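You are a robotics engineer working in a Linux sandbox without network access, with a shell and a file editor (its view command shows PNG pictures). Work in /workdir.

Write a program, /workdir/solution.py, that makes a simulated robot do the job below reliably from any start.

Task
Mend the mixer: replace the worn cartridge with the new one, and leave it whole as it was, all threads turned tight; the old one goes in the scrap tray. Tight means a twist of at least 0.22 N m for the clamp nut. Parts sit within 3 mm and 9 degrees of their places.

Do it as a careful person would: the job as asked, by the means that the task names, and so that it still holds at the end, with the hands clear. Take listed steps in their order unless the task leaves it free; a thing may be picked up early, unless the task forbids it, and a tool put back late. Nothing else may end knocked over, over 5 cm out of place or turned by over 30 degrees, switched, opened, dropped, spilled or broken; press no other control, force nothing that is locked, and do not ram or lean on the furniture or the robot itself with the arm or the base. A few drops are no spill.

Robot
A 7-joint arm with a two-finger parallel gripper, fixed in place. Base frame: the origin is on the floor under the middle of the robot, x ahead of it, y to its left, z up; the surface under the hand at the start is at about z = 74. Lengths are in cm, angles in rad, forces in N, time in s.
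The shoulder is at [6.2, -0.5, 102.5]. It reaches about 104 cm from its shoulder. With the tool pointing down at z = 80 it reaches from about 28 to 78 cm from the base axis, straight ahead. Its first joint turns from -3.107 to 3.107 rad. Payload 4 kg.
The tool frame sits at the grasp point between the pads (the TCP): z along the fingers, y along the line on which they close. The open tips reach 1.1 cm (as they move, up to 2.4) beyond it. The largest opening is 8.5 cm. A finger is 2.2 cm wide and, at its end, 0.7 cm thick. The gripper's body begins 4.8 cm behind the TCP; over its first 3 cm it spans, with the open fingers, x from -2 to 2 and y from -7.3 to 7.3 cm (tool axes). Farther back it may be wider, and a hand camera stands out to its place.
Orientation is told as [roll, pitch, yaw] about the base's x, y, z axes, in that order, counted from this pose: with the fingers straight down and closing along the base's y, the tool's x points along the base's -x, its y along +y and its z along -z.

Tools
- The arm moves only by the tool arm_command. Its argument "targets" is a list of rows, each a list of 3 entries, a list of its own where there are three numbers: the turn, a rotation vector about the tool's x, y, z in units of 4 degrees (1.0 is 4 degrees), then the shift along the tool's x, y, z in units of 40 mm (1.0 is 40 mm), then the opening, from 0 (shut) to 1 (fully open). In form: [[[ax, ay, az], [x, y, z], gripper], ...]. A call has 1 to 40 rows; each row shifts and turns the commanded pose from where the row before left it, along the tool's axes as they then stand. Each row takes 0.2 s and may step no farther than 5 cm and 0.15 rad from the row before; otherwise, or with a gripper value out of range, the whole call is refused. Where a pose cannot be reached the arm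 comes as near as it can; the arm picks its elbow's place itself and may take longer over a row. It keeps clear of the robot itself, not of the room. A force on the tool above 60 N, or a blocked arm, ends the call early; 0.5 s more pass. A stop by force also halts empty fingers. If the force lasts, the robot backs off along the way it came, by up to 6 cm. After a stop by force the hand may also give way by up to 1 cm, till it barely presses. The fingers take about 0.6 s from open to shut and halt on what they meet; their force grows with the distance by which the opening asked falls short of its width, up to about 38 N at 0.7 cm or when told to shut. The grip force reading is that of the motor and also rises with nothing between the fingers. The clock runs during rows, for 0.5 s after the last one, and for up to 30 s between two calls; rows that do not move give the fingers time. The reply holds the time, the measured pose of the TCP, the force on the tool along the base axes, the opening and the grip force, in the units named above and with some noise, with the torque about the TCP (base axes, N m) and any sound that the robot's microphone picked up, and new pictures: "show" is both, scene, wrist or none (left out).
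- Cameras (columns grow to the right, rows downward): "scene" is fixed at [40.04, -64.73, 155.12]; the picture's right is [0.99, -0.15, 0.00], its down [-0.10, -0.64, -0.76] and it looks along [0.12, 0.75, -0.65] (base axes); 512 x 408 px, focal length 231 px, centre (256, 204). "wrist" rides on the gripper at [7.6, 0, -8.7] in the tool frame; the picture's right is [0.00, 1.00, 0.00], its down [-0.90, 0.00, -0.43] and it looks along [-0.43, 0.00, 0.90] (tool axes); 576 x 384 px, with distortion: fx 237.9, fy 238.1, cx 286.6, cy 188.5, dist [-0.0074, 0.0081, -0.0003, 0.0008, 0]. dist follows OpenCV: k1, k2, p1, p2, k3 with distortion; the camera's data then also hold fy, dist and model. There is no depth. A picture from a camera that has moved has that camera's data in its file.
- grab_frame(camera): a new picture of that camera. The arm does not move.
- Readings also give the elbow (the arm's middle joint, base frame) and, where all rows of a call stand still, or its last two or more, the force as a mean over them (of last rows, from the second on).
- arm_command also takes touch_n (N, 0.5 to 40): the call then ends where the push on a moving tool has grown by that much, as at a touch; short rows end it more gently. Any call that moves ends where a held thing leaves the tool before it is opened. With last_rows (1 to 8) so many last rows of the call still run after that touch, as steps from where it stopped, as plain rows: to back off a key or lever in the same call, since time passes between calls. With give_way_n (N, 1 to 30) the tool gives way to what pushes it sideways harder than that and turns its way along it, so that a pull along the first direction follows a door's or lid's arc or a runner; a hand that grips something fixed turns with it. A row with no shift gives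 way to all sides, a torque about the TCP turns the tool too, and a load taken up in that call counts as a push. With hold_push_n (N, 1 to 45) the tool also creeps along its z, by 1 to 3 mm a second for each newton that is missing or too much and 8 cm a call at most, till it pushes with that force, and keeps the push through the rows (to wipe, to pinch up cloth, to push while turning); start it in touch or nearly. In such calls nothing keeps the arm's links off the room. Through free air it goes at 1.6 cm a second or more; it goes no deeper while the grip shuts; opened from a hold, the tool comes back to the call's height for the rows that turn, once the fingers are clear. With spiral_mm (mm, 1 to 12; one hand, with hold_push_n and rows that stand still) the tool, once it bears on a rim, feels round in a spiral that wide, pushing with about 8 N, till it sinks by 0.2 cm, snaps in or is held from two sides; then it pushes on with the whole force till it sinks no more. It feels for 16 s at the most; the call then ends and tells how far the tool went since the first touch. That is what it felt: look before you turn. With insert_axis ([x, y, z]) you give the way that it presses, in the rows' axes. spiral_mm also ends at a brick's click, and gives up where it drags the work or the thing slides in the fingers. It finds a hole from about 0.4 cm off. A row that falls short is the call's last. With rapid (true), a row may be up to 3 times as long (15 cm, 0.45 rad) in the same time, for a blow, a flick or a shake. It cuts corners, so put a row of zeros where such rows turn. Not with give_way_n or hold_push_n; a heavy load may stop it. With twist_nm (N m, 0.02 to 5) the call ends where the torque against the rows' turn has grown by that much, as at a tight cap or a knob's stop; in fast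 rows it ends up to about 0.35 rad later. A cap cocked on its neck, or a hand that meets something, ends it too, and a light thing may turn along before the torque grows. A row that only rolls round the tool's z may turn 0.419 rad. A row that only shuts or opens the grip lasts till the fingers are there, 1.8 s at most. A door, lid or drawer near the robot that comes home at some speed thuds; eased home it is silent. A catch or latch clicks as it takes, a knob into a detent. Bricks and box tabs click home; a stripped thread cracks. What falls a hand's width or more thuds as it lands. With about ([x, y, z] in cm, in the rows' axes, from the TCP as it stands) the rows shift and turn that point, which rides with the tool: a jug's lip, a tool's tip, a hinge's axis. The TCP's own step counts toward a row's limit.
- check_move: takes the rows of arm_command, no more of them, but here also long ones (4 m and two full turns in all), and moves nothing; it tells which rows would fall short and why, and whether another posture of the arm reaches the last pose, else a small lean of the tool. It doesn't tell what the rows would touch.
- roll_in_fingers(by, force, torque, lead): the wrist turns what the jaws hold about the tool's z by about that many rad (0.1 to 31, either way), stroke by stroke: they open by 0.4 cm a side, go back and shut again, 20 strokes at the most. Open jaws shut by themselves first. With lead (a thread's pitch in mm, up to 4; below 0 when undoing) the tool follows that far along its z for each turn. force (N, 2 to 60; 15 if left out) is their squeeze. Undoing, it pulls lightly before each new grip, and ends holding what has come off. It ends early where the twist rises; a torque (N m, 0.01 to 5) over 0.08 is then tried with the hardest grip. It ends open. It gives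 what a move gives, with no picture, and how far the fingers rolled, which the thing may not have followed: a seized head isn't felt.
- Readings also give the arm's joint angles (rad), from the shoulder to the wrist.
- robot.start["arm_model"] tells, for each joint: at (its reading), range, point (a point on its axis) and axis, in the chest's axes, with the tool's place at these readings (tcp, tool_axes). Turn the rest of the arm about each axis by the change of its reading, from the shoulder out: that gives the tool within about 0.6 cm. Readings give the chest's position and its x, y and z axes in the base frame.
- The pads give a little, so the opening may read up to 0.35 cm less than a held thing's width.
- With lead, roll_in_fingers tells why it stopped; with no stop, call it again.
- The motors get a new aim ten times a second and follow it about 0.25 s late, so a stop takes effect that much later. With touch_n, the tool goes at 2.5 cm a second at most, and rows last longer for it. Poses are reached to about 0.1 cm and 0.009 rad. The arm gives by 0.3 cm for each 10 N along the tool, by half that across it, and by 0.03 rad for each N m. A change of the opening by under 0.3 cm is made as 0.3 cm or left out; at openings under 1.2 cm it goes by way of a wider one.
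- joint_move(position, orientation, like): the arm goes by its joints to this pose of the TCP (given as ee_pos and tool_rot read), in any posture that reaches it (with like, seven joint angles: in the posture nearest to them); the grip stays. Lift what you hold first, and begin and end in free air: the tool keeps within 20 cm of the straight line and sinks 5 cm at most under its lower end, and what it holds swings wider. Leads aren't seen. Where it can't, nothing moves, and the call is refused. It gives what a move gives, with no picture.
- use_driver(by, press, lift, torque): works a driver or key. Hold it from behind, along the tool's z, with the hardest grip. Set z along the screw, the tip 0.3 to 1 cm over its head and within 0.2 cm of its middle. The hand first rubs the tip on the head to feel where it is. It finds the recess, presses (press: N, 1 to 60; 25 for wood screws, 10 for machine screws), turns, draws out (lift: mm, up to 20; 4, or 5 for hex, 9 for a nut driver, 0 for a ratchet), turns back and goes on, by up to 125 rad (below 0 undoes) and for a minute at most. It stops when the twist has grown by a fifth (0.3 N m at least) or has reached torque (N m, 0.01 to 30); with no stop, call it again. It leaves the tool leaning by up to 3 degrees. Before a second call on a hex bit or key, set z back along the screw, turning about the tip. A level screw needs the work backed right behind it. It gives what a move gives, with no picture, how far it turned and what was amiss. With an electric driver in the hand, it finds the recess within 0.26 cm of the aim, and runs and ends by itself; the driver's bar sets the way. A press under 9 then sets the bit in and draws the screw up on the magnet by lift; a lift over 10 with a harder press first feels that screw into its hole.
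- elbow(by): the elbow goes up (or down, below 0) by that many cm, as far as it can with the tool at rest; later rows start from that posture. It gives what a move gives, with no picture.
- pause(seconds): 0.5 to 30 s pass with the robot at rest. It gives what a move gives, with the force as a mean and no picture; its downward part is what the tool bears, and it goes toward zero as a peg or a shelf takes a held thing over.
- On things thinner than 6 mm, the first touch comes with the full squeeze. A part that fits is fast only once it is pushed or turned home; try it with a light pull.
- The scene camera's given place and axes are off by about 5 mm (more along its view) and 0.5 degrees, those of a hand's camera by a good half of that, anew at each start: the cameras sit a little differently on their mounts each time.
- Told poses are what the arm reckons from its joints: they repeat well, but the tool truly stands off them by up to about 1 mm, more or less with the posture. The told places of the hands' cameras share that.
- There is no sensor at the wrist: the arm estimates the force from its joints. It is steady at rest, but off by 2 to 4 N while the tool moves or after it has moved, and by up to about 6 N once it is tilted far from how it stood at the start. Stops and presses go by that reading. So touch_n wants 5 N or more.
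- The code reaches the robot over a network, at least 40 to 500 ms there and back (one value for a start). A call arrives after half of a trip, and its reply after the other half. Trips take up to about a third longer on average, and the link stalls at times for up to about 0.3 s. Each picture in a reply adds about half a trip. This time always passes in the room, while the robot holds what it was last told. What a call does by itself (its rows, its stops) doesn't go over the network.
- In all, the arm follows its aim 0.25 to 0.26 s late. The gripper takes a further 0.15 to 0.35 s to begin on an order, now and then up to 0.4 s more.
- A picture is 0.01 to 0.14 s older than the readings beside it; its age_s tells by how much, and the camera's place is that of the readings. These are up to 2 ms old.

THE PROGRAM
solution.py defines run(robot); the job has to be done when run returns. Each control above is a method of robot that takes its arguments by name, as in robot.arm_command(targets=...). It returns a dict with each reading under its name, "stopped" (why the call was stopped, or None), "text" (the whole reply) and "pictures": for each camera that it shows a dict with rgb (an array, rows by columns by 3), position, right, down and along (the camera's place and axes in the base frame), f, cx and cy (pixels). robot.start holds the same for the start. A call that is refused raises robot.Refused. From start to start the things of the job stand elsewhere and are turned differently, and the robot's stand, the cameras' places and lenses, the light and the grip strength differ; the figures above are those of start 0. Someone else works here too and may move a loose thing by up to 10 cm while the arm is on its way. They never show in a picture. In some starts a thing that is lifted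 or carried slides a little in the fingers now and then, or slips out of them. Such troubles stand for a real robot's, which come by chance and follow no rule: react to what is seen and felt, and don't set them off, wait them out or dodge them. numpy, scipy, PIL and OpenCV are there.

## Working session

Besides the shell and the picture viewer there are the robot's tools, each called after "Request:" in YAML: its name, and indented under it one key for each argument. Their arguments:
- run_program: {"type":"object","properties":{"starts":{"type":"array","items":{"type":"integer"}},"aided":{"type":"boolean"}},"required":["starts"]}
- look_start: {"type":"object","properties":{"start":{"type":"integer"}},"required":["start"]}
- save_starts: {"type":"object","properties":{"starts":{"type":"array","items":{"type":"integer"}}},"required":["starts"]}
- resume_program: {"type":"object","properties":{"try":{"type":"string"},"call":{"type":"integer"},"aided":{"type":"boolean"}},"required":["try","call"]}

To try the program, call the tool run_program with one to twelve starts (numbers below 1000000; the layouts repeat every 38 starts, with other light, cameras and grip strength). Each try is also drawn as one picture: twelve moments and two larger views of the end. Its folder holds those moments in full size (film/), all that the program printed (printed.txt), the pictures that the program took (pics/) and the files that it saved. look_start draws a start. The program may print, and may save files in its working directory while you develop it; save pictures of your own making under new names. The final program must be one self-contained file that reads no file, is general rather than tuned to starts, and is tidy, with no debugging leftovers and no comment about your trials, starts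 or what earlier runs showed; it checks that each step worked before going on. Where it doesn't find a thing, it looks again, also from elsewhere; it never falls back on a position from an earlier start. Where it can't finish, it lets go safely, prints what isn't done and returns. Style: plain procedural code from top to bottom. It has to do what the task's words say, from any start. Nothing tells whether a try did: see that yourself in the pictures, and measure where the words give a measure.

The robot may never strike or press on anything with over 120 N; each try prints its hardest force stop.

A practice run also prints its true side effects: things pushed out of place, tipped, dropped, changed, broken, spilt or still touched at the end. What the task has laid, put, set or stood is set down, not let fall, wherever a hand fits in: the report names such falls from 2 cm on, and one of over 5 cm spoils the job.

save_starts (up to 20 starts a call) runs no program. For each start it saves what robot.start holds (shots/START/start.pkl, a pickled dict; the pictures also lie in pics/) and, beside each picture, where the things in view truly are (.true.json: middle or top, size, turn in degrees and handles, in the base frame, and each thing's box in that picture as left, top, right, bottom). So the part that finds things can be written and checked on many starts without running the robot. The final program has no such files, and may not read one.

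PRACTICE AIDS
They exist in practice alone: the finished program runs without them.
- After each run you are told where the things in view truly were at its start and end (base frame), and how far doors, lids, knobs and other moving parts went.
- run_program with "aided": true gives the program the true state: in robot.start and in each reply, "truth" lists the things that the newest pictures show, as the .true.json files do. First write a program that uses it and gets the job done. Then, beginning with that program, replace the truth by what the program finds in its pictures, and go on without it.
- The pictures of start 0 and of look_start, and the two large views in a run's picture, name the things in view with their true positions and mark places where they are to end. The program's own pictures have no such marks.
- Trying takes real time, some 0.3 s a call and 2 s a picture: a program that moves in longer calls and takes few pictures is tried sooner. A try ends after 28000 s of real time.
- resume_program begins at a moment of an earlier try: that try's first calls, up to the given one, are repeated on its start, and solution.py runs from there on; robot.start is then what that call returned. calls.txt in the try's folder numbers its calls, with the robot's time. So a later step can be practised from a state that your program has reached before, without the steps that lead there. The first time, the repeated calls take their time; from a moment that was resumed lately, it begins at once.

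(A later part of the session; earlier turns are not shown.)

View /workdir/runs/036_start5042/film.png

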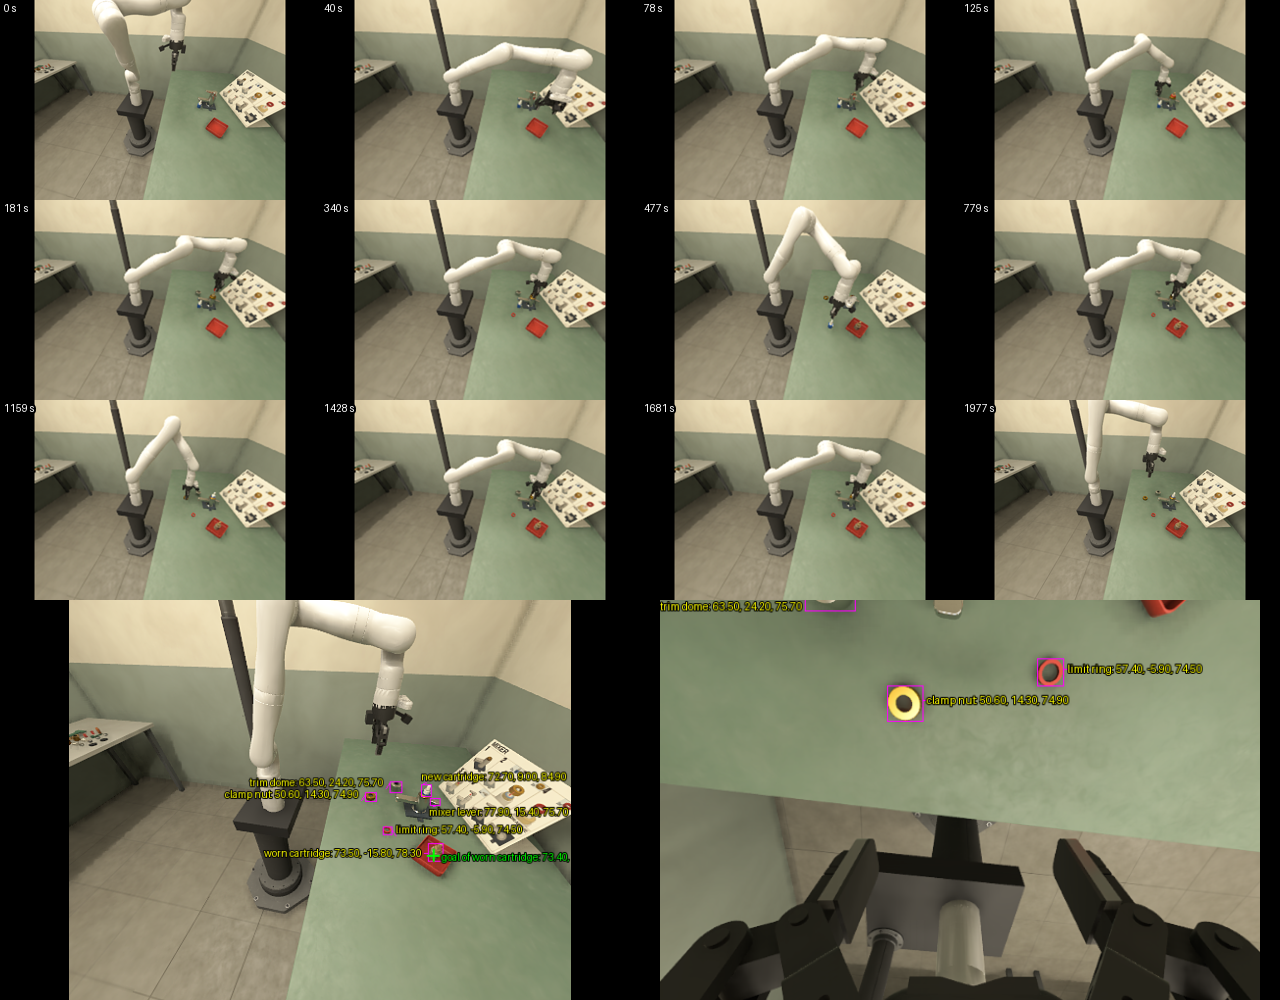

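```bash
cd /workdir && wc -l runs/036_start5042/calls.txt && grep -n -i "roll_in" runs/036_start5042/calls.txt | head -40; cat dev/hooks.py; cat build.py; cat dev/ed.py
```

```text
427 runs/036_start5042/calls.txt
105:105 230.9 s roll_in_fingers
106:106 304.3 s roll_in_fingers
107:107 340.4 s roll_in_fingers
199:199 616.6 s roll_in_fingers
200:200 655.4 s roll_in_fingers
215:215 705.1 s roll_in_fingers
216:216 779.0 s roll_in_fingers
217:217 816.0 s roll_in_fingers
242:242 946.9 s roll_in_fingers
243:243 984.5 s roll_in_fingers
258:258 1024.8 s roll_in_fingers
259:259 1098.5 s roll_in_fingers
260:260 1135.3 s roll_in_fingers
285:285 1266.2 s roll_in_fingers
286:286 1304.4 s roll_in_fingers
301:301 1353.5 s roll_in_fingers
302:302 1428.2 s roll_in_fingers
303:303 1464.6 s roll_in_fingers
328:328 1593.7 s roll_in_fingers
329:329 1631.8 s roll_in_fingers
344:344 1681.0 s roll_in_fingers
345:345 1753.3 s roll_in_fingers
346:346 1789.0 s roll_in_fingers
# ---- development hooks
import pickle
np.set_printoptions(precision=2,suppress=True,linewidth=200)
DEV=SimpleNamespace(n=0,true={},fresh={},save=True,loads=False)
TN={'lever':'mixer lever'}
def log(*a):
    with open('log.txt','a') as f: print(*a,file=f)
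def _caller():
    import sys
    f=sys._getframe(2); names=[]
    while f and len(names)<3:
        if f.f_code.co_name not in('note','command','move','log_reply','snap','stay','<listcomp>','look'): names.append(f.f_code.co_name)
        f=f.f_back
    return '<'.join(names[:2])
def log_reply(r):
    extra=[l[:110] for l in r['text'].split('\n') if not l.startswith(('joints allow','stopped','mean f')) and l.split(':')[0] not in ('time_s','ee_pos','tool_rot','wrist_force','wrist_torque','width','grasp_force','joint angles','elbow','chest position','chest axes')]
    log('      .',_caller(),'t',r['time_s'],'p',r['ee_pos'],r['tool_rot'],'F',r['wrist_force'],'w',r['width'],'j',np.round(r['joint angles'],1),(r['stopped'] or '')[:70],extra or '')
    for t in r.get('truth') or []:
        if 'centre' in t or 'tray' in t['name']: DEV.true[t['name']]=t
def _grab(robot):
    if hasattr(DEV,'grab'): return
    DEV.grab=robot.grab_frame
def log_view(view,tag=None):
    r=DEV.last
    d={k:v for k,v in r['pictures']['wrist'].items()}; d['truth']=r.get('truth')
    for k in ('ee_pos','tool_rot','width','time_s'): d[k]=state.reading[k]
    d['mount']=state.camera; d['mixer']=getattr(state,'mixer',None); d['poses']=dict(state.poses); d['mounted']=dict(state.mounted)
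    d['load']=state.load and dict(vars(state.load))
    DEV.n+=1; tag=tag or _caller().replace('<','-')
    DEV.fresh={t['name']:t for t in r.get('truth') or [] if 'centre' in t or 'tray' in t['name']}; DEV.true.update(DEV.fresh)
    log('      . picture',DEV.n,tag)
    if DEV.save:
        d['png']=cv2.imencode('.png',d.pop('rgb')[...,::-1])[1]
        pickle.dump(d,open(f"{DEV.n:03d}_{tag}.pkl",'wb'))
def versus(name,pose):
    t=DEV.fresh.get(TN.get(name,name))
    if not t: return ''
    c=corners_of(PARTS[name].shape); mid=apply(pose,(c.min(0)+c.max(0))/2)
    return f"err {mid-(t.get('centre') or t['top'])} yaw err {np.degrees(wrap(heading(pose)-np.radians(t['yaw']+90))):.1f} true tilt {t.get('tilt')}"
def log_sight(name,s):
    log('SIGHT',name,'merit %.2f'%s.merit,'up',s.way.up,s.pose[:2,3],versus(name,s.pose))
def log_mixer(share):
    t=DEV.true.get('worn cartridge') or DEV.true.get('trim dome'); e=''
    if t:
        a=np.radians(t['yaw']+90); e=state.mixer[:2,3]-(np.array(t['centre'])-('worn' in t['name'])*0.15*level(a))[:2],round(np.degrees(wrap(heading(state.mixer)-a)),1)
    log('MIXER share %.2f'%share,state.mixer[:2,3],'err',e,'mount',np.degrees(turn_of(state.camera)),state.camera[:3,3])
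def log_load(tag):
    if not (DEV.loads and state.robot.start.get('truth') and state.load): return
    DEV.last=state.robot.grab_frame(camera='wrist'); log_view(None,'load_'+tag.replace(' ',''))
    log('LOAD',tag,state.load.name,versus(state.load.name,measured()@state.load.held))
def log_plan(name,tool,pose,goal):
    log('PLAN',name,coordinates(tool),'->',coordinates(goal@inv(pose)@tool))
def snap():
    DEV.last=state.robot.grab_frame(camera='wrist')
    view=prepared(DEV.last['pictures']['wrist']); log_view(view)
    return view
import sys,glob
src=''.join(open(f).read() for f in sorted(glob.glob('src/p*.py')))
if sys.argv[1]=='final':
    src=''.join(l for l in src.splitlines(True) if not l.rstrip().endswith('#DEV'))
else:
    src+='\n\n'+open('dev/hooks.py').read()+''.join('\n'+open(f).read() for f in sys.argv[2:])
open('solution.py','w').write(src); compile(src,'solution.py','exec'); print(len(src.splitlines()),'lines')
def sub(f,a,b,n=1):
    s=open(f).read(); assert s.count(a)>=1,(f,a); open(f,'w').write(s.replace(a,b) if n==0 else s.replace(a,b,n))
p1,p2,p3,p4,p5,p6=['src/'+x for x in('p1_model.py','p2_vision.py','p3_arm.py','p4_plan.py','p5_look.py','p6_job.py')]
```

```bash
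cd /workdir && sed -n 225,300p runs/036_start5042/calls.txt | cut -c1-220
```

```text
225 841.6 s arm_command
226 844.0 s arm_command
227 846.1 s arm_command
228 847.6 s arm_command
229 847.9 s grab_frame
230 851.0 s arm_command
231 851.3 s grab_frame
232 855.3 s arm_command
233 860.1 s arm_command
234 860.3 s grab_frame
235 862.5 s arm_command
236 866.5 s arm_command
237 868.5 s arm_command
238 871.1 s arm_command
239 873.5 s arm_command
240 875.6 s arm_command
241 879.9 s arm_command
242 946.9 s roll_in_fingers
243 984.5 s roll_in_fingers
244 985.6 s arm_command
245 986.8 s arm_command
246 989.2 s arm_command
247 990.6 s arm_command
248 992.2 s arm_command
249 993.8 s arm_command
250 998.2 s arm_command
251 1000.5 s arm_command
252 1002.5 s arm_command
253 1003.5 s arm_command
254 1005.0 s arm_command
255 1007.2 s arm_command
256 1011.1 s arm_command
257 1013.2 s arm_command
258 1024.8 s roll_in_fingers
259 1098.5 s roll_in_fingers
260 1135.3 s roll_in_fingers
261 1136.5 s arm_command
262 1142.1 s arm_command
263 1147.3 s arm_command
264 1147.6 s grab_frame
265 1148.8 s arm_command
266 1154.9 s arm_command
267 1159.3 s arm_command
268 1160.9 s arm_command
269 1163.2 s arm_command
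270 1165.4 s arm_command
271 1166.8 s arm_command
272 1167.0 s grab_frame
273 1170.2 s arm_command
274 1170.5 s grab_frame
275 1174.3 s arm_command
276 1179.1 s arm_command
277 1179.3 s grab_frame
278 1181.5 s arm_command
279 1185.5 s arm_command
280 1187.5 s arm_command
281 1190.1 s arm_command
282 1192.5 s arm_command
283 1194.6 s arm_command
284 1198.9 s arm_command
285 1266.2 s roll_in_fingers
286 1304.4 s roll_in_fingers
287 1305.6 s arm_command
288 1306.7 s arm_command
289 1309.1 s arm_command
290 1310.6 s arm_command
291 1312.1 s arm_command
292 1313.7 s arm_command
293 1318.2 s arm_command
294 1320.5 s arm_command
295 1322.5 s arm_command
296 1323.5 s arm_command
297 1325.0 s arm_command
298 1327.2 s arm_command
299 1331.1 s arm_command
300 1333.2 s arm_command
```

```bash
cd /workdir && cp solution.py dev/solution_final_034.py && python build.py dev && df -h /workdir | tail -1
```

```text
1253 lines
/dev/vda        252G  4.7G   77G   6% /
```

Request:
run_program:
  starts: [5042]
  aided: true

```text
start 5042: the program ran to its end; ended at 4118 s after 790 calls; force stops 0; side effects: none; picture: runs/038_start5042/film.png
truly, at the start (base frame, cm): new cartridge middle [63.1, 4.9, 77.9], turned -141.0 degrees; mixer lever middle [69.7, 9.0, 88.6], turned -90.0 degrees; trim dome middle [72.5, 9.0, 85.2], turned -90.0 degrees; scrap tray top [73.4, -15.8, 74.4], turned 143.0 degrees
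truly, at the end (base frame, cm): new cartridge middle [72.7, 9.0, 84.9], turned -91.0 degrees; limit ring middle [48.4, 15.0, 74.5], turned -81.0 degrees; mixer lever middle [60.9, 24.1, 75.8], turned -90.0 degrees; clamp nut middle [72.5, 9.0, 84.4], turned -81.0 degrees; trim dome middle [51.6, 0.1, 75.7], turned -82.0 degrees; worn cartridge middle [73.5, -15.7, 76.1], turned -60.0 degrees; scrap tray top [73.5, -16.2, 74.4], turned 144.0 degrees
Setback: the worn cartridge has slipped.
Setback: the new cartridge does not sit in its place.
Setback: the new cartridge has not come off.
Setback: the new cartridge does not sit in its place.
Setback: the new cartridge does not sit in its place.
Setback: the new cartridge does not sit in its place.
Setback: the clamp nut does not sit in its place.
Setback: the clamp nut does not sit in its place.
Setback: the clamp nut does not sit in its place.
Setback: the clamp nut does not sit in its place.
Setback: the clamp nut does not sit in its place.
Setback: the clamp nut does not sit in its place.
Setback: the clamp nut does not sit in its place.
Setback: the clamp nut does not sit in its place.
Setback: the clamp nut does not sit in its place.
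Setback: the clamp nut does not sit in its place.
Not done: screw the clamp nut tight, fit the limit ring, fit the trim dome, fit the lever.
```

```bash
cd /workdir && grep -n "feel_top\|MIXER" runs/038_start5042/log.txt | cut -c1-260 | head -70
```

```text
23:MIXER share 0.76 [72.55  9.09] err (array([0.05, 0.09]), np.float64(-0.2)) mount [-0.01 -0.11  0.09] [-0.22 -0.04  0.56]
105:MIXER share 0.84 [72.56  9.04] err (array([0.11, 0.04]), np.float64(-0.3)) mount [-0.13  0.11  0.06] [-0.31 -0.11  0.49]
174:      . travel<feel_top t 418.0 p [72.63, 9.1, 93.5] [0.002, 0.0, 3.137] F [-1.6, -0.9, -0.5] w 0.0 j [ 0.2  1.   0.2  0.6 -0.2  1.6 -0.1]  
175:      . feel_top<lay_out t 419.5 p [72.66, 9.01, 93.55] [-0.003, -0.001, 3.136] F [-1.4, -1.3, -0.5] w 0.0 j [ 0.2  1.   0.2  0.6 -0.2  1.6 -0.1]  
176:      . lower<feel_top t 422.7 p [72.53, 9.01, 90.51] [-0.003, -0.001, 3.136] F [-0.2, -0.3, 1.9] w 0.0 j [ 0.2  1.   0.2  0.6 -0.2  1.5 -0.1]  
178:      . feel_top<lay_out t 424.1 p [72.57, 9.04, 93.5] [-0.003, 0.0, 3.136] F [-0.6, 0.0, 0.9] w 0.0 j [ 0.2  1.   0.2  0.6 -0.2  1.6 -0.1]  
270:      . travel<feel_top t 584.5 p [72.61, 9.09, 93.47] [0.005, -0.003, 3.138] F [0.5, -0.7, 0.1] w 0.0 j [ 0.2  1.   0.2  0.6 -0.2  1.6 -0.1]  
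271:      . feel_top<mount t 586.0 p [72.61, 9.09, 93.47] [0.005, -0.003, 3.138] F [0.5, -0.8, 0.0] w 0.0 j [ 0.2  1.   0.2  0.6 -0.2  1.6 -0.1]  
272:      . lower<feel_top t 589.0 p [72.58, 9.05, 91.43] [0.005, -0.005, 3.138] F [-1.2, -0.6, 3.0] w 0.0 j [ 0.2  1.   0.2  0.6 -0.2  1.5 -0.1] stopped in row 11: the force on the tool changed by as much as was ask 
273:      . feel_top<mount t 591.4 p [72.58, 9.04, 91.41] [0.0, 0.014, 3.138] F [-10.8, -1.8, 30.6] w 0.0 j [ 0.2  1.   0.2  0.7 -0.2  1.5 -0.1]  
275:      . feel_top<mount t 592.8 p [72.6, 9.04, 91.42] [0.003, 0.002, 3.138] F [-2.5, -0.3, 4.8] w 0.0 j [ 0.2  1.   0.2  0.6 -0.2  1.5 -0.1]  
276:      . feel_top<mount t 594.1 p [72.58, 9.04, 93.3] [0.003, 0.002, 3.138] F [-1.7, -0.6, -1.2] w 0.0 j [ 0.2  1.   0.2  0.6 -0.2  1.6 -0.1]  
284:      . travel<feel_top t 610.6 p [72.42, 9.07, 93.53] [0.0, -0.026, 3.136] F [1.1, -1.2, 0.5] w 3.35 j [ 0.2  1.   0.2  0.5 -0.2  1.6 -0.1]  ['stops so far: 1']
285:      . travel<feel_top t 612.1 p [72.6, 9.03, 93.54] [0.005, -0.003, 3.134] F [0.3, -0.6, 1.0] w 0.0 j [ 0.2  1.   0.2  0.6 -0.2  1.6 -0.1]  ['stops so far: 1']
286:      . feel_top<lay_out t 613.6 p [72.6, 9.02, 93.52] [0.005, -0.003, 3.134] F [0.2, -0.6, 0.9] w 0.0 j [ 0.2  1.   0.2  0.6 -0.2  1.6 -0.1]  ['stops so far: 1']
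287:      . lower<feel_top t 616.6 p [72.5, 9.05, 91.62] [0.005, -0.003, 3.134] F [0.9, -1.7, 1.9] w 0.0 j [ 0.2  1.   0.2  0.6 -0.2  1.5 -0.1] stopped in row 11: the force on the tool changed by as much as was ask ['stops so far: 1']
289:      . feel_top<lay_out t 617.8 p [72.51, 9.05, 93.45] [0.005, -0.003, 3.134] F [0.0, -1.1, 0.5] w 0.0 j [ 0.2  1.   0.2  0.6 -0.2  1.6 -0.1]  ['stops so far: 1']
330:      . travel<feel_top t 693.7 p [72.58, 9.09, 93.53] [0.0, 0.0, 3.14] F [1.0, -1.3, 0.1] w 0.0 j [ 0.2  1.   0.2  0.6 -0.1  1.6 -0.1]  ['stops so far: 1']
331:      . feel_top<mount t 695.2 p [72.58, 9.09, 93.53] [0.0, 0.0, 3.14] F [1.1, -1.3, 0.1] w 0.0 j [ 0.2  1.   0.2  0.6 -0.1  1.6 -0.1]  ['stops so far: 1']
332:      . lower<feel_top t 698.3 p [72.56, 9.06, 91.43] [0.0, 0.0, 3.14] F [-0.5, -0.7, 1.0] w 0.0 j [ 0.2  1.   0.2  0.6 -0.1  1.5 -0.1] stopped in row 12: the force on the tool changed by as much as was ask ['stops so far: 1']
333:      . feel_top<mount t 700.7 p [72.56, 9.05, 91.41] [-0.002, 0.014, 3.14] F [-10.1, -2.3, 30.2] w 0.0 j [ 0.2  1.   0.2  0.7 -0.1  1.5 -0.1]  ['stops so far: 1']
335:      . feel_top<mount t 702.1 p [72.58, 9.05, 91.42] [0.0, 0.002, 3.131] F [-1.6, -1.4, 3.6] w 0.0 j [ 0.2  1.   0.2  0.6 -0.1  1.5 -0.1]  ['stops so far: 1']
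336:      . feel_top<mount t 703.5 p [72.51, 9.06, 93.13] [0.0, 0.004, 3.14] F [-0.5, -0.5, -0.2] w 0.0 j [ 0.2  1.   0.1  0.6 -0.1  1.5 -0.1]  ['stops so far: 1']
381:      . travel<feel_top t 799.8 p [72.56, 9.03, 93.54] [-0.002, -0.004, 3.14] F [-0.1, -1.3, 0.6] w 0.0 j [ 0.2  1.   0.1  0.6 -0.1  1.6 -0.1]  ['stops so far: 1']
382:      . feel_top<mount t 801.4 p [72.55, 9.03, 93.52] [-0.002, -0.005, 3.14] F [-0.3, -1.3, 0.8] w 0.0 j [ 0.2  1.   0.1  0.6 -0.1  1.6 -0.1]  ['stops so far: 1']
383:      . lower<feel_top t 804.4 p [72.55, 9.05, 91.43] [-0.002, -0.002, 3.14] F [-1.1, -1.0, 2.0] w 0.0 j [ 0.2  1.   0.1  0.6 -0.1  1.5 -0.1] stopped in row 11: the force on the tool changed by as much as was ask ['stops so far: 1']
384:      . feel_top<mount t 806.8 p [72.56, 9.01, 91.41] [-0.005, 0.01, 3.14] F [-9.7, -2.5, 29.7] w 0.0 j [ 0.2  1.   0.1  0.6 -0.1  1.5 -0.1]  ['stops so far: 1']
386:      . feel_top<mount t 808.2 p [72.58, 9.01, 91.42] [-0.004, 0.004, 3.14] F [-1.5, -1.5, 5.2] w 0.0 j [ 0.2  1.   0.1  0.6 -0.1  1.5 -0.1]  ['stops so far: 1']
387:      . feel_top<mount t 809.5 p [72.53, 9.0, 93.25] [-0.004, 0.004, 3.14] F [-0.1, -0.7, -1.0] w 0.0 j [ 0.2  1.   0.1  0.6 -0.1  1.5 -0.1]  ['stops so far: 1']
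429:      . travel<feel_top t 890.7 p [72.64, 9.03, 93.48] [-0.002, 0.004, -3.141] F [-1.2, -0.7, 0.3] w 0.0 j [ 0.1  1.   0.   0.6 -0.   1.6 -0.1]  ['stops so far: 1']
430:      . feel_top<mount t 892.3 p [72.64, 9.03, 93.48] [-0.002, 0.004, -3.141] F [-1.2, -0.6, 0.4] w 0.0 j [ 0.1  1.   0.   0.6 -0.   1.6 -0.1]  ['stops so far: 1']
431:      . lower<feel_top t 895.5 p [72.56, 9.07, 91.43] [0.005, -0.002, 3.14] F [0.1, -1.2, 2.6] w 0.0 j [ 0.1  1.   0.   0.6 -0.   1.5 -0.1] stopped in row 12: the force on the tool changed by as much as was ask ['stops so far: 1']
432:      . feel_top<mount t 897.8 p [72.55, 9.07, 91.41] [0.004, 0.012, 3.14] F [-9.1, -2.7, 30.4] w 0.0 j [ 0.1  1.   0.   0.6 -0.   1.5 -0.1]  ['stops so far: 1']
434:      . feel_top<mount t 899.2 p [72.58, 9.08, 91.42] [0.005, -0.002, 3.14] F [-0.1, -1.6, 5.2] w 0.0 j [ 0.1  1.   0.   0.6 -0.   1.5 -0.1]  ['stops so far: 1']
435:      . feel_top<mount t 900.6 p [72.57, 9.0, 93.29] [0.005, -0.002, 3.14] F [-0.4, -0.9, -0.2] w 0.0 j [ 0.1  1.   0.   0.6 -0.   1.6 -0.1]  ['stops so far: 1']
477:      . travel<feel_top t 979.7 p [72.55, 9.11, 93.49] [0.007, 0.0, 3.14] F [0.3, -1.5, -0.2] w 0.0 j [ 0.1  1.   0.   0.6 -0.   1.6 -0.1]  ['stops so far: 1']
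478:      . feel_top<mount t 981.3 p [72.55, 9.11, 93.48] [0.007, 0.0, 3.14] F [0.2, -1.5, -0.2] w 0.0 j [ 0.1  1.   0.   0.6 -0.   1.6 -0.1]  ['stops so far: 1']
479:      . lower<feel_top t 984.2 p [72.56, 9.04, 91.41] [-0.002, -0.002, 3.138] F [-1.0, -1.8, 2.4] w 0.0 j [ 0.1  1.   0.   0.6 -0.   1.5 -0.1] stopped in row 11: the force on the tool changed by as much as was ask ['stops so far: 1']
480:      . feel_top<mount t 986.6 p [72.55, 9.04, 91.39] [-0.003, 0.012, 3.138] F [-10.5, -3.2, 30.1] w 0.0 j [ 0.1  1.   0.   0.6 -0.   1.5 -0.1]  ['stops so far: 1']
482:      . feel_top<mount t 988.0 p [72.59, 9.04, 91.4] [0.0, -0.002, 3.138] F [-1.6, -1.7, 5.2] w 0.0 j [ 0.1  1.   0.   0.6 -0.   1.5 -0.1]  ['stops so far: 1']
483:      . feel_top<mount t 989.4 p [72.53, 9.04, 93.37] [-0.002, 0.003, 3.138] F [-0.5, -0.9, 0.3] w 0.0 j [ 0.1  1.   0.   0.6 -0.   1.6 -0.1]  ['stops so far: 1']
510:      . travel<feel_top t 1138.1 p [72.56, 9.06, 93.45] [0.0, 0.0, 3.133] F [0.4, -1.9, 0.3] w 3.0 j [ 0.1  1.   0.   0.6  0.   1.6 -0.1]  ['stops so far: 1']
511:      . feel_top<mount t 1139.7 p [72.56, 9.06, 93.45] [0.0, 0.0, 3.131] F [0.4, -1.8, 0.3] w 3.0 j [ 0.1  1.   0.   0.6  0.   1.6 -0.1]  ['stops so far: 1']
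512:      . lower<feel_top t 1141.3 p [72.53, 9.07, 91.54] [0.0, -0.002, 3.131] F [0.9, -1.3, 1.2] w 3.0 j [ 0.1  1.   0.   0.6  0.   1.5 -0.1]  ['stops so far: 1']
513:      . lower<feel_top t 1145.5 p [72.57, 9.06, 87.9] [0.0, 0.0, 3.14] F [-0.1, -1.6, 3.5] w 3.0 j [ 0.1  1.  -0.   0.7  0.   1.4 -0.1] stopped in row 17: the force on the tool changed by as much as was ask ['stops so far: 1']
514:      . feel_top<mount t 1147.9 p [72.56, 9.05, 87.89] [-0.003, 0.002, 3.14] F [-1.4, -2.0, 8.3] w 3.0 j [ 0.1  1.  -0.   0.7  0.   1.4 -0.1]  ['stops so far: 1']
516:      . feel_top<mount t 1149.8 p [72.53, 9.08, 93.09] [-0.003, 0.002, 3.142] F [0.9, -0.6, 0.4] w 3.0 j [ 0.1  1.  -0.   0.6 -0.   1.5 -0.1]  ['stops so far: 1']
563:      . travel<feel_top t 1459.9 p [72.55, 9.09, 93.51] [0.002, 0.0, -3.14] F [1.0, -0.5, 0.7] w 3.0 j [ 0.1  1.   0.   0.6 -0.   1.6 -0.1]  ['stops so far: 1']
564:      . feel_top<mount t 1461.5 p [72.55, 9.09, 93.51] [0.002, 0.0, -3.14] F [1.0, -0.4, 0.8] w 3.0 j [ 0.1  1.   0.   0.6 -0.   1.6 -0.1]  ['stops so far: 1']
565:      . lower<feel_top t 1463.1 p [72.57, 9.06, 91.57] [0.002, -0.002, 3.135] F [2.0, -0.1, 1.4] w 3.0 j [ 0.1  1.   0.   0.6 -0.   1.5 -0.1]  ['stops so far: 1']
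566:      . lower<feel_top t 1467.5 p [72.58, 9.09, 87.88] [0.0, -0.002, 3.135] F [0.2, -1.5, 1.5] w 3.0 j [ 0.1  1.   0.   0.7 -0.   1.4 -0.1] stopped in row 19: the force on the tool changed by as much as was ask ['stops so far: 1']
567:      . feel_top<mount t 1469.9 p [72.59, 9.07, 87.87] [-0.003, 0.002, 3.135] F [-2.1, -1.6, 7.5] w 3.0 j [ 0.1  1.   0.   0.7 -0.   1.4 -0.1]  ['stops so far: 1']
569:      . feel_top<mount t 1471.9 p [72.56, 9.04, 93.04] [-0.003, 0.002, 3.136] F [1.1, -0.7, 0.0] w 3.0 j [ 0.1  1.   0.   0.6 -0.   1.5 -0.1]  ['stops so far: 1']
616:      . travel<feel_top t 1789.8 p [72.55, 9.11, 93.52] [0.003, 0.004, 3.138] F [-0.1, -0.4, 0.9] w 3.0 j [ 0.1  1.   0.   0.6 -0.   1.6 -0.1]  ['stops so far: 1']
617:      . feel_top<mount t 1791.4 p [72.55, 9.11, 93.5] [0.003, 0.004, 3.138] F [-0.1, -0.4, 1.0] w 3.0 j [ 0.1  1.   0.   0.6 -0.   1.6 -0.1]  ['stops so far: 1']
618:      . lower<feel_top t 1792.9 p [72.6, 9.11, 91.58] [0.005, -0.004, 3.136] F [0.4, -1.3, 2.9] w 3.0 j [ 0.1  1.   0.   0.6 -0.   1.5 -0.1]  ['stops so far: 1']
619:      . lower<feel_top t 1797.4 p [72.56, 9.07, 87.88] [-0.005, -0.002, 3.136] F [0.7, -1.3, 1.7] w 3.0 j [ 0.1  1.   0.   0.7 -0.   1.4 -0.1] stopped in row 19: the force on the tool changed by as much as was ask ['stops so far: 1']
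620:      . feel_top<mount t 1799.8 p [72.55, 9.08, 87.87] [-0.005, 0.001, 3.138] F [-1.1, -1.4, 7.7] w 3.0 j [ 0.1  1.   0.   0.7 -0.   1.4 -0.1]  ['stops so far: 1']
622:      . feel_top<mount t 1801.9 p [72.59, 9.1, 93.02] [-0.005, -0.002, 3.138] F [0.9, -1.7, -1.0] w 3.0 j [ 0.1  1.   0.   0.6 -0.   1.6 -0.1]  ['stops so far: 1']
669:      . travel<feel_top t 2120.9 p [72.57, 9.05, 93.46] [-0.001, 0.002, 3.136] F [-0.2, -2.8, 0.9] w 3.0 j [ 0.1  1.   0.   0.6 -0.   1.6 -0.1]  ['stops so far: 1']
670:      . feel_top<mount t 2122.5 p [72.58, 9.05, 93.47] [-0.001, 0.002, 3.136] F [-0.3, -2.8, 0.9] w 3.0 j [ 0.1  1.   0.   0.6 -0.   1.6 -0.1]  ['stops so far: 1']
671:      . lower<feel_top t 2124.1 p [72.58, 9.06, 91.54] [-0.001, 0.002, 3.136] F [0.0, -1.4, 1.2] w 3.0 j [ 0.1  1.   0.   0.6 -0.   1.5 -0.1]  ['stops so far: 1']
672:      . lower<feel_top t 2128.7 p [72.47, 9.06, 87.89] [-0.003, 0.0, 3.136] F [0.4, -1.2, 1.0] w 3.0 j [ 0.1  1.   0.   0.7 -0.   1.4 -0.1] stopped in row 19: the force on the tool changed by as much as was ask ['stops so far: 1']
673:      . feel_top<mount t 2131.1 p [72.61, 9.08, 87.88] [-0.005, 0.0, 3.136] F [-3.7, -1.4, 7.7] w 3.04 j [ 0.1  1.   0.   0.7 -0.   1.4 -0.1]  ['stops so far: 1']
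675:      . feel_top<mount t 2133.1 p [72.55, 9.0, 92.91] [-0.005, 0.0, 3.138] F [0.9, -1.6, -1.4] w 3.0 j [ 0.1  1.   0.   0.6 -0.   1.5 -0.1]  ['stops so far: 1']
676:      . feel_top<mount t 2134.0 p [72.54, 9.15, 93.48] [-0.005, 0.002, 3.138] F [0.0, -1.7, -0.6] w 3.0 j [ 0.1  1.   0.   0.6 -0.   1.6 -0.1]  ['stops so far: 1']
722:      . travel<feel_top t 2452.2 p [72.58, 9.06, 93.53] [0.002, 0.0, 3.134] F [1.2, -0.8, 1.0] w 3.0 j [ 0.1  1.   0.   0.6 -0.   1.6 -0.1]  ['stops so far: 1']
723:      . feel_top<mount t 2453.8 p [72.58, 9.06, 93.51] [0.002, 0.0, 3.134] F [1.2, -0.8, 1.0] w 3.0 j [ 0.1  1.   0.   0.6 -0.   1.6 -0.1]  ['stops so far: 1']
724:      . lower<feel_top t 2455.4 p [72.58, 9.05, 91.55] [0.002, 0.0, -3.14] F [1.0, -1.8, 1.4] w 3.0 j [ 0.1  1.   0.   0.6 -0.   1.5 -0.1]  ['stops so far: 1']
725:      . lower<feel_top t 2460.0 p [72.59, 9.08, 87.89] [-0.002, 0.003, -3.142] F [-0.1, -1.7, 1.8] w 3.0 j [ 0.1  1.   0.   0.7 -0.   1.4 -0.1] stopped in row 19: the force on the tool changed by as much as was ask ['stops so far: 1']
```

```bash
cd /workdir && grep -n "grasp<\|SIGHT\|lower<put_down" runs/038_start5042/log.txt | cut -c1-240 | head -70
```

```text
31:SIGHT scrap tray merit 0.55 up [0. 0. 1.] [ 73.41 -15.82] err [ 0.01 -0.02  0.  ] yaw err -89.9 true tilt 0
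40:SIGHT new cartridge merit 0.78 up [0. 0. 1.] [63.12  5.  ] err [ 0.12 -0.02 -0.02] yaw err 0.2 true tilt 0
43:      . grasp<take_off t 60.4 p [72.51, 9.07, 89.63] [0.002, 0.0, 3.14] F [-0.6, -1.7, 0.0] w 4.0 j [ 0.1  1.  -0.2  0.7  0.1  1.5 -0.2]  
48:      . lower<put_down t 73.8 p [63.53, 24.18, 80.69] [0.002, 0.005, 3.138] F [-0.7, -0.1, 1.1] w 4.0 j [ 0.3  1.  -0.2  1.1  0.2  1.1 -0.5]  
49:      . lower<put_down t 78.6 p [63.56, 24.12, 76.7] [0.0, 0.002, 3.138] F [0.4, 0.8, 0.9] w 4.0 j [ 0.3  1.  -0.2  1.1  0.2  1.  -0.5] stopped in row 20: the force on the tool changed by as much as was ask 
63:SIGHT lever merit 0.70 up [0. 0. 1.] [63.72 24.22] err [ 0.11  0.12 -0.1 ] yaw err -0.1 true tilt 0
67:      . grasp<take_off t 104.6 p [72.62, 9.0, 86.15] [0.002, 0.002, 3.137] F [1.7, -2.6, 1.7] w 5.49 j [ 0.1  1.1 -0.2  0.7  0.2  1.4 -0.2]  
72:      . lower<put_down t 121.2 p [51.64, 0.14, 80.58] [0.003, 0.002, -3.14] F [-1.1, -0.9, 0.4] w 5.43 j [-0.2  0.7 -0.2  1.8  0.2  0.7 -0.2]  
73:      . lower<put_down t 125.8 p [51.68, 0.07, 76.53] [0.003, 0.002, -3.141] F [-0.9, -0.5, 1.2] w 5.43 j [-0.1  0.8 -0.2  1.8  0.3  0.6 -0.2] stopped in row 19: the force on the tool changed by as much as was ask 
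85:SIGHT trim dome merit 0.81 up [0. 0. 1.] [51.7   0.16] err [ 0.1   0.06 -0.06] yaw err -8.1 true tilt 0
110:      . grasp<take_off t 178.6 p [72.62, 9.06, 87.9] [-0.003, 0.002, 3.136] F [0.9, 1.7, 2.7] w 3.41 j [ 0.1  1.  -0.2  0.7  0.2  1.4 -0.2]  
115:      . lower<put_down t 194.2 p [48.54, 15.0, 80.29] [0.002, -0.005, 3.142] F [-0.1, -0.9, 0.9] w 3.35 j [ 0.2  0.7 -0.3  1.8  0.2  0.7 -0.6]  
116:      . lower<put_down t 198.5 p [48.59, 15.0, 76.49] [0.0, 0.0, 3.135] F [-0.7, -0.4, 1.5] w 3.35 j [ 0.2  0.7 -0.2  1.8  0.3  0.6 -0.6] stopped in row 18: the force on the tool changed by as much as was ask 
127:SIGHT limit ring merit 0.78 up [0. 0. 1.] [48.54 15.09] err [ 0.14  0.09 -0.02] yaw err -9.1 true tilt 0
131:      . grasp<take_off t 222.3 p [72.58, 9.0, 86.13] [-0.004, -0.002, 3.134] F [-0.2, -0.3, 1.4] w 4.8 j [ 0.1  1.1 -0.2  0.7  0.2  1.4 -0.2]  
140:      . lower<put_down t 363.7 p [54.55, -14.95, 80.53] [0.001, 0.0, 3.138] F [-0.6, -0.3, -1.0] w 4.8 j [-0.2  0.7  0.1  1.6 -0.1  0.8  0.4]  
141:      . lower<put_down t 368.3 p [54.57, -14.89, 76.53] [0.003, 0.0, 3.138] F [-0.2, -0.1, 0.9] w 4.8 j [-0.2  0.8  0.1  1.6 -0.1  0.7  0.4] stopped in row 19: the force on the tool changed by as much as was ask 
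153:SIGHT clamp nut merit 0.94 up [0. 0. 1.] [ 54.63 -14.88] err [ 0.23 -0.08 -0.07] yaw err -1.5 true tilt 0
159:SIGHT scrap tray merit 0.74 up [0. 0. 1.] [ 73.42 -15.8 ] err [ 0.02  0.   -0.  ] yaw err -90.0 true tilt 0
162:      . grasp<take_off t 397.7 p [72.67, 9.04, 89.17] [-0.002, 0.003, 3.135] F [-1.9, -1.2, 2.6] w 1.0 j [ 0.2  1.   0.1  0.7 -0.1  1.4 -0.1]  
173:SIGHT scrap tray merit 0.64 up [0. 0. 1.] [ 73.61 -16.11] err [ 0.11  0.09 -0.  ] yaw err -91.1 true tilt 0
187:SIGHT worn cartridge merit 0.80 up [1. 0. 0.] [72.57 -2.65] err [0.01 0.05 0.2 ] yaw err -35.7 true tilt 90
195:      . grasp<pick_up t 448.2 p [72.03, -4.37, 77.14] [0.0, -0.002, 1.274] F [-0.4, -0.6, 2.3] w 3.48 j [ 0.1  1.1  0.5  0.9 -0.5  1.2 -1.5]  
200:      . lower<put_down t 462.4 p [72.08, -17.19, 81.47] [0.0, 0.003, -2.623] F [0.0, -0.4, 0.3] w 3.48 j [-0.2  1.1  0.2  0.7 -0.2  1.3  0.9]  
201:      . lower<put_down t 467.1 p [72.26, -17.24, 77.55] [0.0, 0.003, -2.623] F [-1.3, -0.3, 1.1] w 3.48 j [-0.2  1.2  0.2  0.7 -0.2  1.2  0.9] stopped in row 20: the force on the tool changed by as much as was ask 
211:SIGHT scrap tray merit 0.63 up [0. 0. 1.] [ 73.53 -16.21] err [ 0.03 -0.01 -0.  ] yaw err -90.9 true tilt 0
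218:SIGHT worn cartridge merit 0.66 up [1. 0. 0.] [ 70.35 -17.7 ] err [ 0.23 -0.11  0.2 ] yaw err 156.7 true tilt 90
225:SIGHT new cartridge merit 0.78 up [0. 0. 1.] [63.2   5.05] err [ 0.19  0.03 -0.03] yaw err 0.5 true tilt 0
233:      . grasp<pick_up t 509.0 p [63.19, 4.96, 82.07] [-0.005, 0.0, 1.733] F [-1.2, -1.2, 2.8] w 1.36 j [ 0.4  0.9  0.6  1.3 -0.5  1.  -1.1]  
238:      . lower<put_down t 518.6 p [63.63, -5.96, 85.79] [0.002, 0.0, 2.616] F [0.4, -1.1, 0.4] w 1.36 j [ 0.1  0.8  0.4  1.3 -0.3  1.1 -0.2]  
239:      . lower<put_down t 523.0 p [63.59, -5.97, 82.07] [0.002, 0.0, 2.616] F [-0.3, -0.7, 0.9] w 1.36 j [ 0.1  0.9  0.4  1.3 -0.3  1.  -0.2] stopped in row 18: the force on the tool changed by as much as was ask 
250:SIGHT new cartridge merit 0.81 up [0. 0. 1.] [63.53 -5.96] err [ 0.18  0.04 -0.03] yaw err 0.3 true tilt 0
258:      . grasp<pick_up t 549.5 p [63.66, -5.99, 82.1] [0.0, 0.003, 3.128] F [-0.5, 0.1, 5.0] w 1.0 j [ 0.   0.9  0.2  1.3 -0.2  1.   0.2]  
280:      . grasp<take_off t 601.7 p [72.55, 9.09, 89.19] [-0.005, -0.002, 3.138] F [-0.7, -2.0, 1.1] w 1.0 j [ 0.2  1.   0.2  0.7 -0.2  1.4 -0.1]  
293:      . grasp<take_off t 626.7 p [71.89, 9.04, 89.56] [0.002, 0.602, 3.142] F [0.2, -1.7, -0.2] w 1.0 j [ 0.4  0.7  0.4  1.6 -0.5  0.3  0.3]  ['stops so far: 1']
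299:      . lower<put_down t 641.7 p [56.82, 36.04, 86.07] [-0.002, 0.595, 3.135] F [-1.0, -0.4, -0.5] w 1.0 j [ 1.2  0.8  0.5  1.7  0.2  0.4 -1. ]  ['stops so far: 1']
300:      . lower<put_down t 646.0 p [56.79, 36.1, 82.5] [-0.005, 0.604, 3.133] F [0.3, -1.8, -0.3] w 1.0 j [ 1.2  0.8  0.6  1.7  0.2  0.3 -1. ] stopped in row 18: the force on the tool changed by as much as was ask ['stops so far: 1']
312:SIGHT new cartridge merit 0.60 up [0. 0. 1.] [57.98 36.16] err [ 0.13  0.16 -0.02] yaw err -0.3 true tilt 0
320:      . grasp<pick_up t 674.9 p [58.0, 36.15, 82.14] [-0.005, 0.001, 3.142] F [-0.4, -1.2, 4.4] w 1.0 j [ 0.7  1.   0.2  1.  -0.2  1.1 -0.5]  ['stops so far: 1']
342:      . grasp<take_off t 713.6 p [71.81, 9.02, 89.39] [0.007, 0.604, 3.136] F [-1.0, -1.8, -0.3] w 1.0 j [ 0.3  0.7  0.2  1.7 -0.1  0.2 -0.2]  ['stops so far: 1']
348:      . lower<put_down t 730.5 p [56.8, 36.02, 86.1] [0.004, 0.597, 3.133] F [-0.7, -1.1, -1.0] w 1.0 j [ 1.1  0.8  0.5  1.7  0.3  0.4 -1.1]  ['stops so far: 1']
349:      . lower<put_down t 734.9 p [56.83, 36.08, 82.39] [-0.002, 0.6, 3.14] F [-0.4, -1.0, 0.1] w 1.0 j [ 1.1  0.8  0.5  1.7  0.3  0.3 -1.1] stopped in row 18: the force on the tool changed by as much as was ask ['stops so far: 1']
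361:SIGHT new cartridge merit 0.61 up [0. 0. 1.] [57.57 36.16] err [ 0.12  0.16 -0.02] yaw err 0.3 true tilt 0
369:      . grasp<pick_up t 764.0 p [57.6, 36.31, 82.14] [0.0, 0.002, -3.131] F [-1.0, -0.9, 4.5] w 1.0 j [ 0.6  1.   0.1  1.  -0.1  1.1 -0.6]  ['stops so far: 1']
392:      . grasp<take_off t 819.1 p [71.75, 8.96, 89.31] [0.004, 0.6, 3.138] F [-0.5, -4.4, 0.2] w 1.0 j [ 0.3  0.7  0.2  1.6  0.   0.3 -0.2]  ['stops so far: 1']
398:      . lower<put_down t 836.1 p [56.73, 36.05, 85.91] [-0.002, 0.597, 3.131] F [-0.3, -0.6, 0.1] w 1.0 j [ 1.1  0.7  0.5  1.7  0.4  0.4 -1.1]  ['stops so far: 1']
399:      . lower<put_down t 840.5 p [56.82, 36.09, 82.34] [-0.002, 0.597, 3.131] F [-0.4, -1.6, 2.5] w 1.0 j [ 1.1  0.8  0.5  1.7  0.4  0.3 -1.2] stopped in row 18: the force on the tool changed by as much as was ask ['stops so far: 1']
411:SIGHT new cartridge merit 0.62 up [0. 0. 1.] [57.98 36.18] err [ 0.13  0.18 -0.02] yaw err 0.7 true tilt 0
419:      . grasp<pick_up t 870.3 p [58.0, 36.22, 82.15] [-0.003, 0.002, 3.14] F [-0.3, -0.3, 3.9] w 1.0 j [ 0.6  1.   0.   1.  -0.   1.1 -0.6]  ['stops so far: 1']
440:      . grasp<take_off t 909.8 p [71.83, 9.0, 89.37] [0.0, 0.602, 3.138] F [-1.3, -2.7, 0.5] w 1.0 j [ 0.3  0.7  0.1  1.6  0.1  0.3 -0.3]  ['stops so far: 1']
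446:      . lower<put_down t 926.6 p [56.84, 36.04, 85.99] [0.0, 0.599, 3.134] F [-1.0, -2.0, 0.0] w 1.0 j [ 1.1  0.7  0.4  1.7  0.4  0.4 -1.2]  ['stops so far: 1']
447:      . lower<put_down t 931.1 p [56.81, 36.05, 82.37] [0.0, 0.599, 3.133] F [-0.7, -1.1, -0.1] w 1.0 j [ 1.1  0.8  0.5  1.7  0.4  0.3 -1.2] stopped in row 18: the force on the tool changed by as much as was ask ['stops so far: 1']
459:SIGHT new cartridge merit 0.69 up [0. 0. 1.] [57.82 36.11] err [ 0.06  0.1  -0.02] yaw err -0.5 true tilt 0
467:      . grasp<pick_up t 960.8 p [57.96, 36.11, 82.18] [-0.005, 0.004, 3.121] F [-0.4, 0.1, 4.5] w 1.0 j [ 0.6  1.   0.   1.  -0.   1.1 -0.6]  ['stops so far: 1']
491:SIGHT clamp nut merit 0.93 up [0. 0. 1.] [ 54.59 -14.87] err [ 0.19 -0.07 -0.07] yaw err -1.3 true tilt 0
499:      . grasp<pick_up t 1013.9 p [54.65, -14.85, 76.49] [0.0, -0.002, 3.133] F [-0.3, -0.7, 1.0] w 4.8 j [-0.3  0.8  0.   1.6 -0.   0.7  0.3]  ['stops so far: 1']
522:      . grasp<take_off t 1160.8 p [72.63, 9.02, 86.42] [-0.004, -0.002, 3.135] F [-0.9, -1.3, 1.0] w 4.8 j [ 0.1  1.  -0.   0.7 -0.   1.4 -0.1]  ['stops so far: 1']
531:      . lower<put_down t 1302.8 p [54.72, -14.94, 80.41] [-0.001, -0.001, 3.14] F [0.9, -1.3, 1.0] w 4.8 j [-0.2  0.7  0.1  1.6 -0.1  0.8  0.4]  ['stops so far: 1']
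532:      . lower<put_down t 1307.2 p [54.72, -15.02, 76.83] [-0.001, -0.001, 3.14] F [0.1, -1.1, 1.8] w 4.8 j [-0.2  0.8  0.1  1.6 -0.1  0.7  0.4] stopped in row 18: the force on the tool changed by as much as was ask ['stops so far: 1']
544:SIGHT clamp nut merit 0.93 up [0. 0. 1.] [ 54.76 -15.02] err [ 0.16 -0.02 -0.07] yaw err -3.2 true tilt 0
552:      . grasp<pick_up t 1335.6 p [54.81, -15.0, 76.48] [-0.004, -0.002, -3.141] F [0.4, -0.7, -0.1] w 4.8 j [-0.3  0.8  0.1  1.6 -0.1  0.7  0.4]  ['stops so far: 1']
575:      . grasp<take_off t 1483.0 p [72.56, 9.03, 86.34] [0.004, -0.004, 3.134] F [0.2, -2.1, 0.7] w 4.8 j [ 0.1  1.   0.   0.7 -0.   1.4 -0.1]  ['stops so far: 1']
584:      . lower<put_down t 1633.7 p [54.59, -14.96, 80.49] [0.0, 0.0, 3.133] F [-1.1, -0.8, 0.5] w 4.72 j [-0.2  0.7  0.1  1.6 -0.1  0.8  0.4]  ['stops so far: 1']
585:      . lower<put_down t 1638.0 p [54.57, -14.94, 76.71] [0.0, 0.002, 3.133] F [0.7, -1.6, 2.4] w 4.72 j [-0.2  0.8  0.1  1.6 -0.1  0.7  0.4] stopped in row 18: the force on the tool changed by as much as was ask ['stops so far: 1']
597:SIGHT clamp nut merit 0.88 up [0. 0. 1.] [ 54.65 -14.91] err [ 0.25 -0.01 -0.07] yaw err -11.4 true tilt 0
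605:      . grasp<pick_up t 1666.7 p [54.68, -14.93, 76.49] [-0.002, 0.0, 3.14] F [-0.1, -1.2, 2.1] w 4.72 j [-0.3  0.8  0.1  1.6 -0.1  0.7  0.4]  ['stops so far: 1']
628:      . grasp<take_off t 1812.8 p [72.54, 9.04, 86.43] [-0.002, 0.0, 3.136] F [-1.7, 1.5, 1.7] w 4.76 j [ 0.1  1.   0.   0.7 -0.   1.4 -0.1]  ['stops so far: 1']
637:      . lower<put_down t 1963.6 p [54.56, -15.03, 80.62] [0.0, 0.002, -3.14] F [-0.8, -2.0, 0.9] w 4.72 j [-0.2  0.7  0.1  1.6 -0.1  0.8  0.4]  ['stops so far: 1']
638:      . lower<put_down t 1968.2 p [54.55, -15.04, 76.8] [0.0, 0.002, 3.135] F [0.4, -0.7, 1.6] w 4.72 j [-0.2  0.8  0.1  1.6 -0.1  0.7  0.4] stopped in row 19: the force on the tool changed by as much as was ask ['stops so far: 1']
650:SIGHT clamp nut merit 0.94 up [0. 0. 1.] [ 54.59 -15.01] err [ 0.19 -0.01 -0.07] yaw err -11.2 true tilt 0
```

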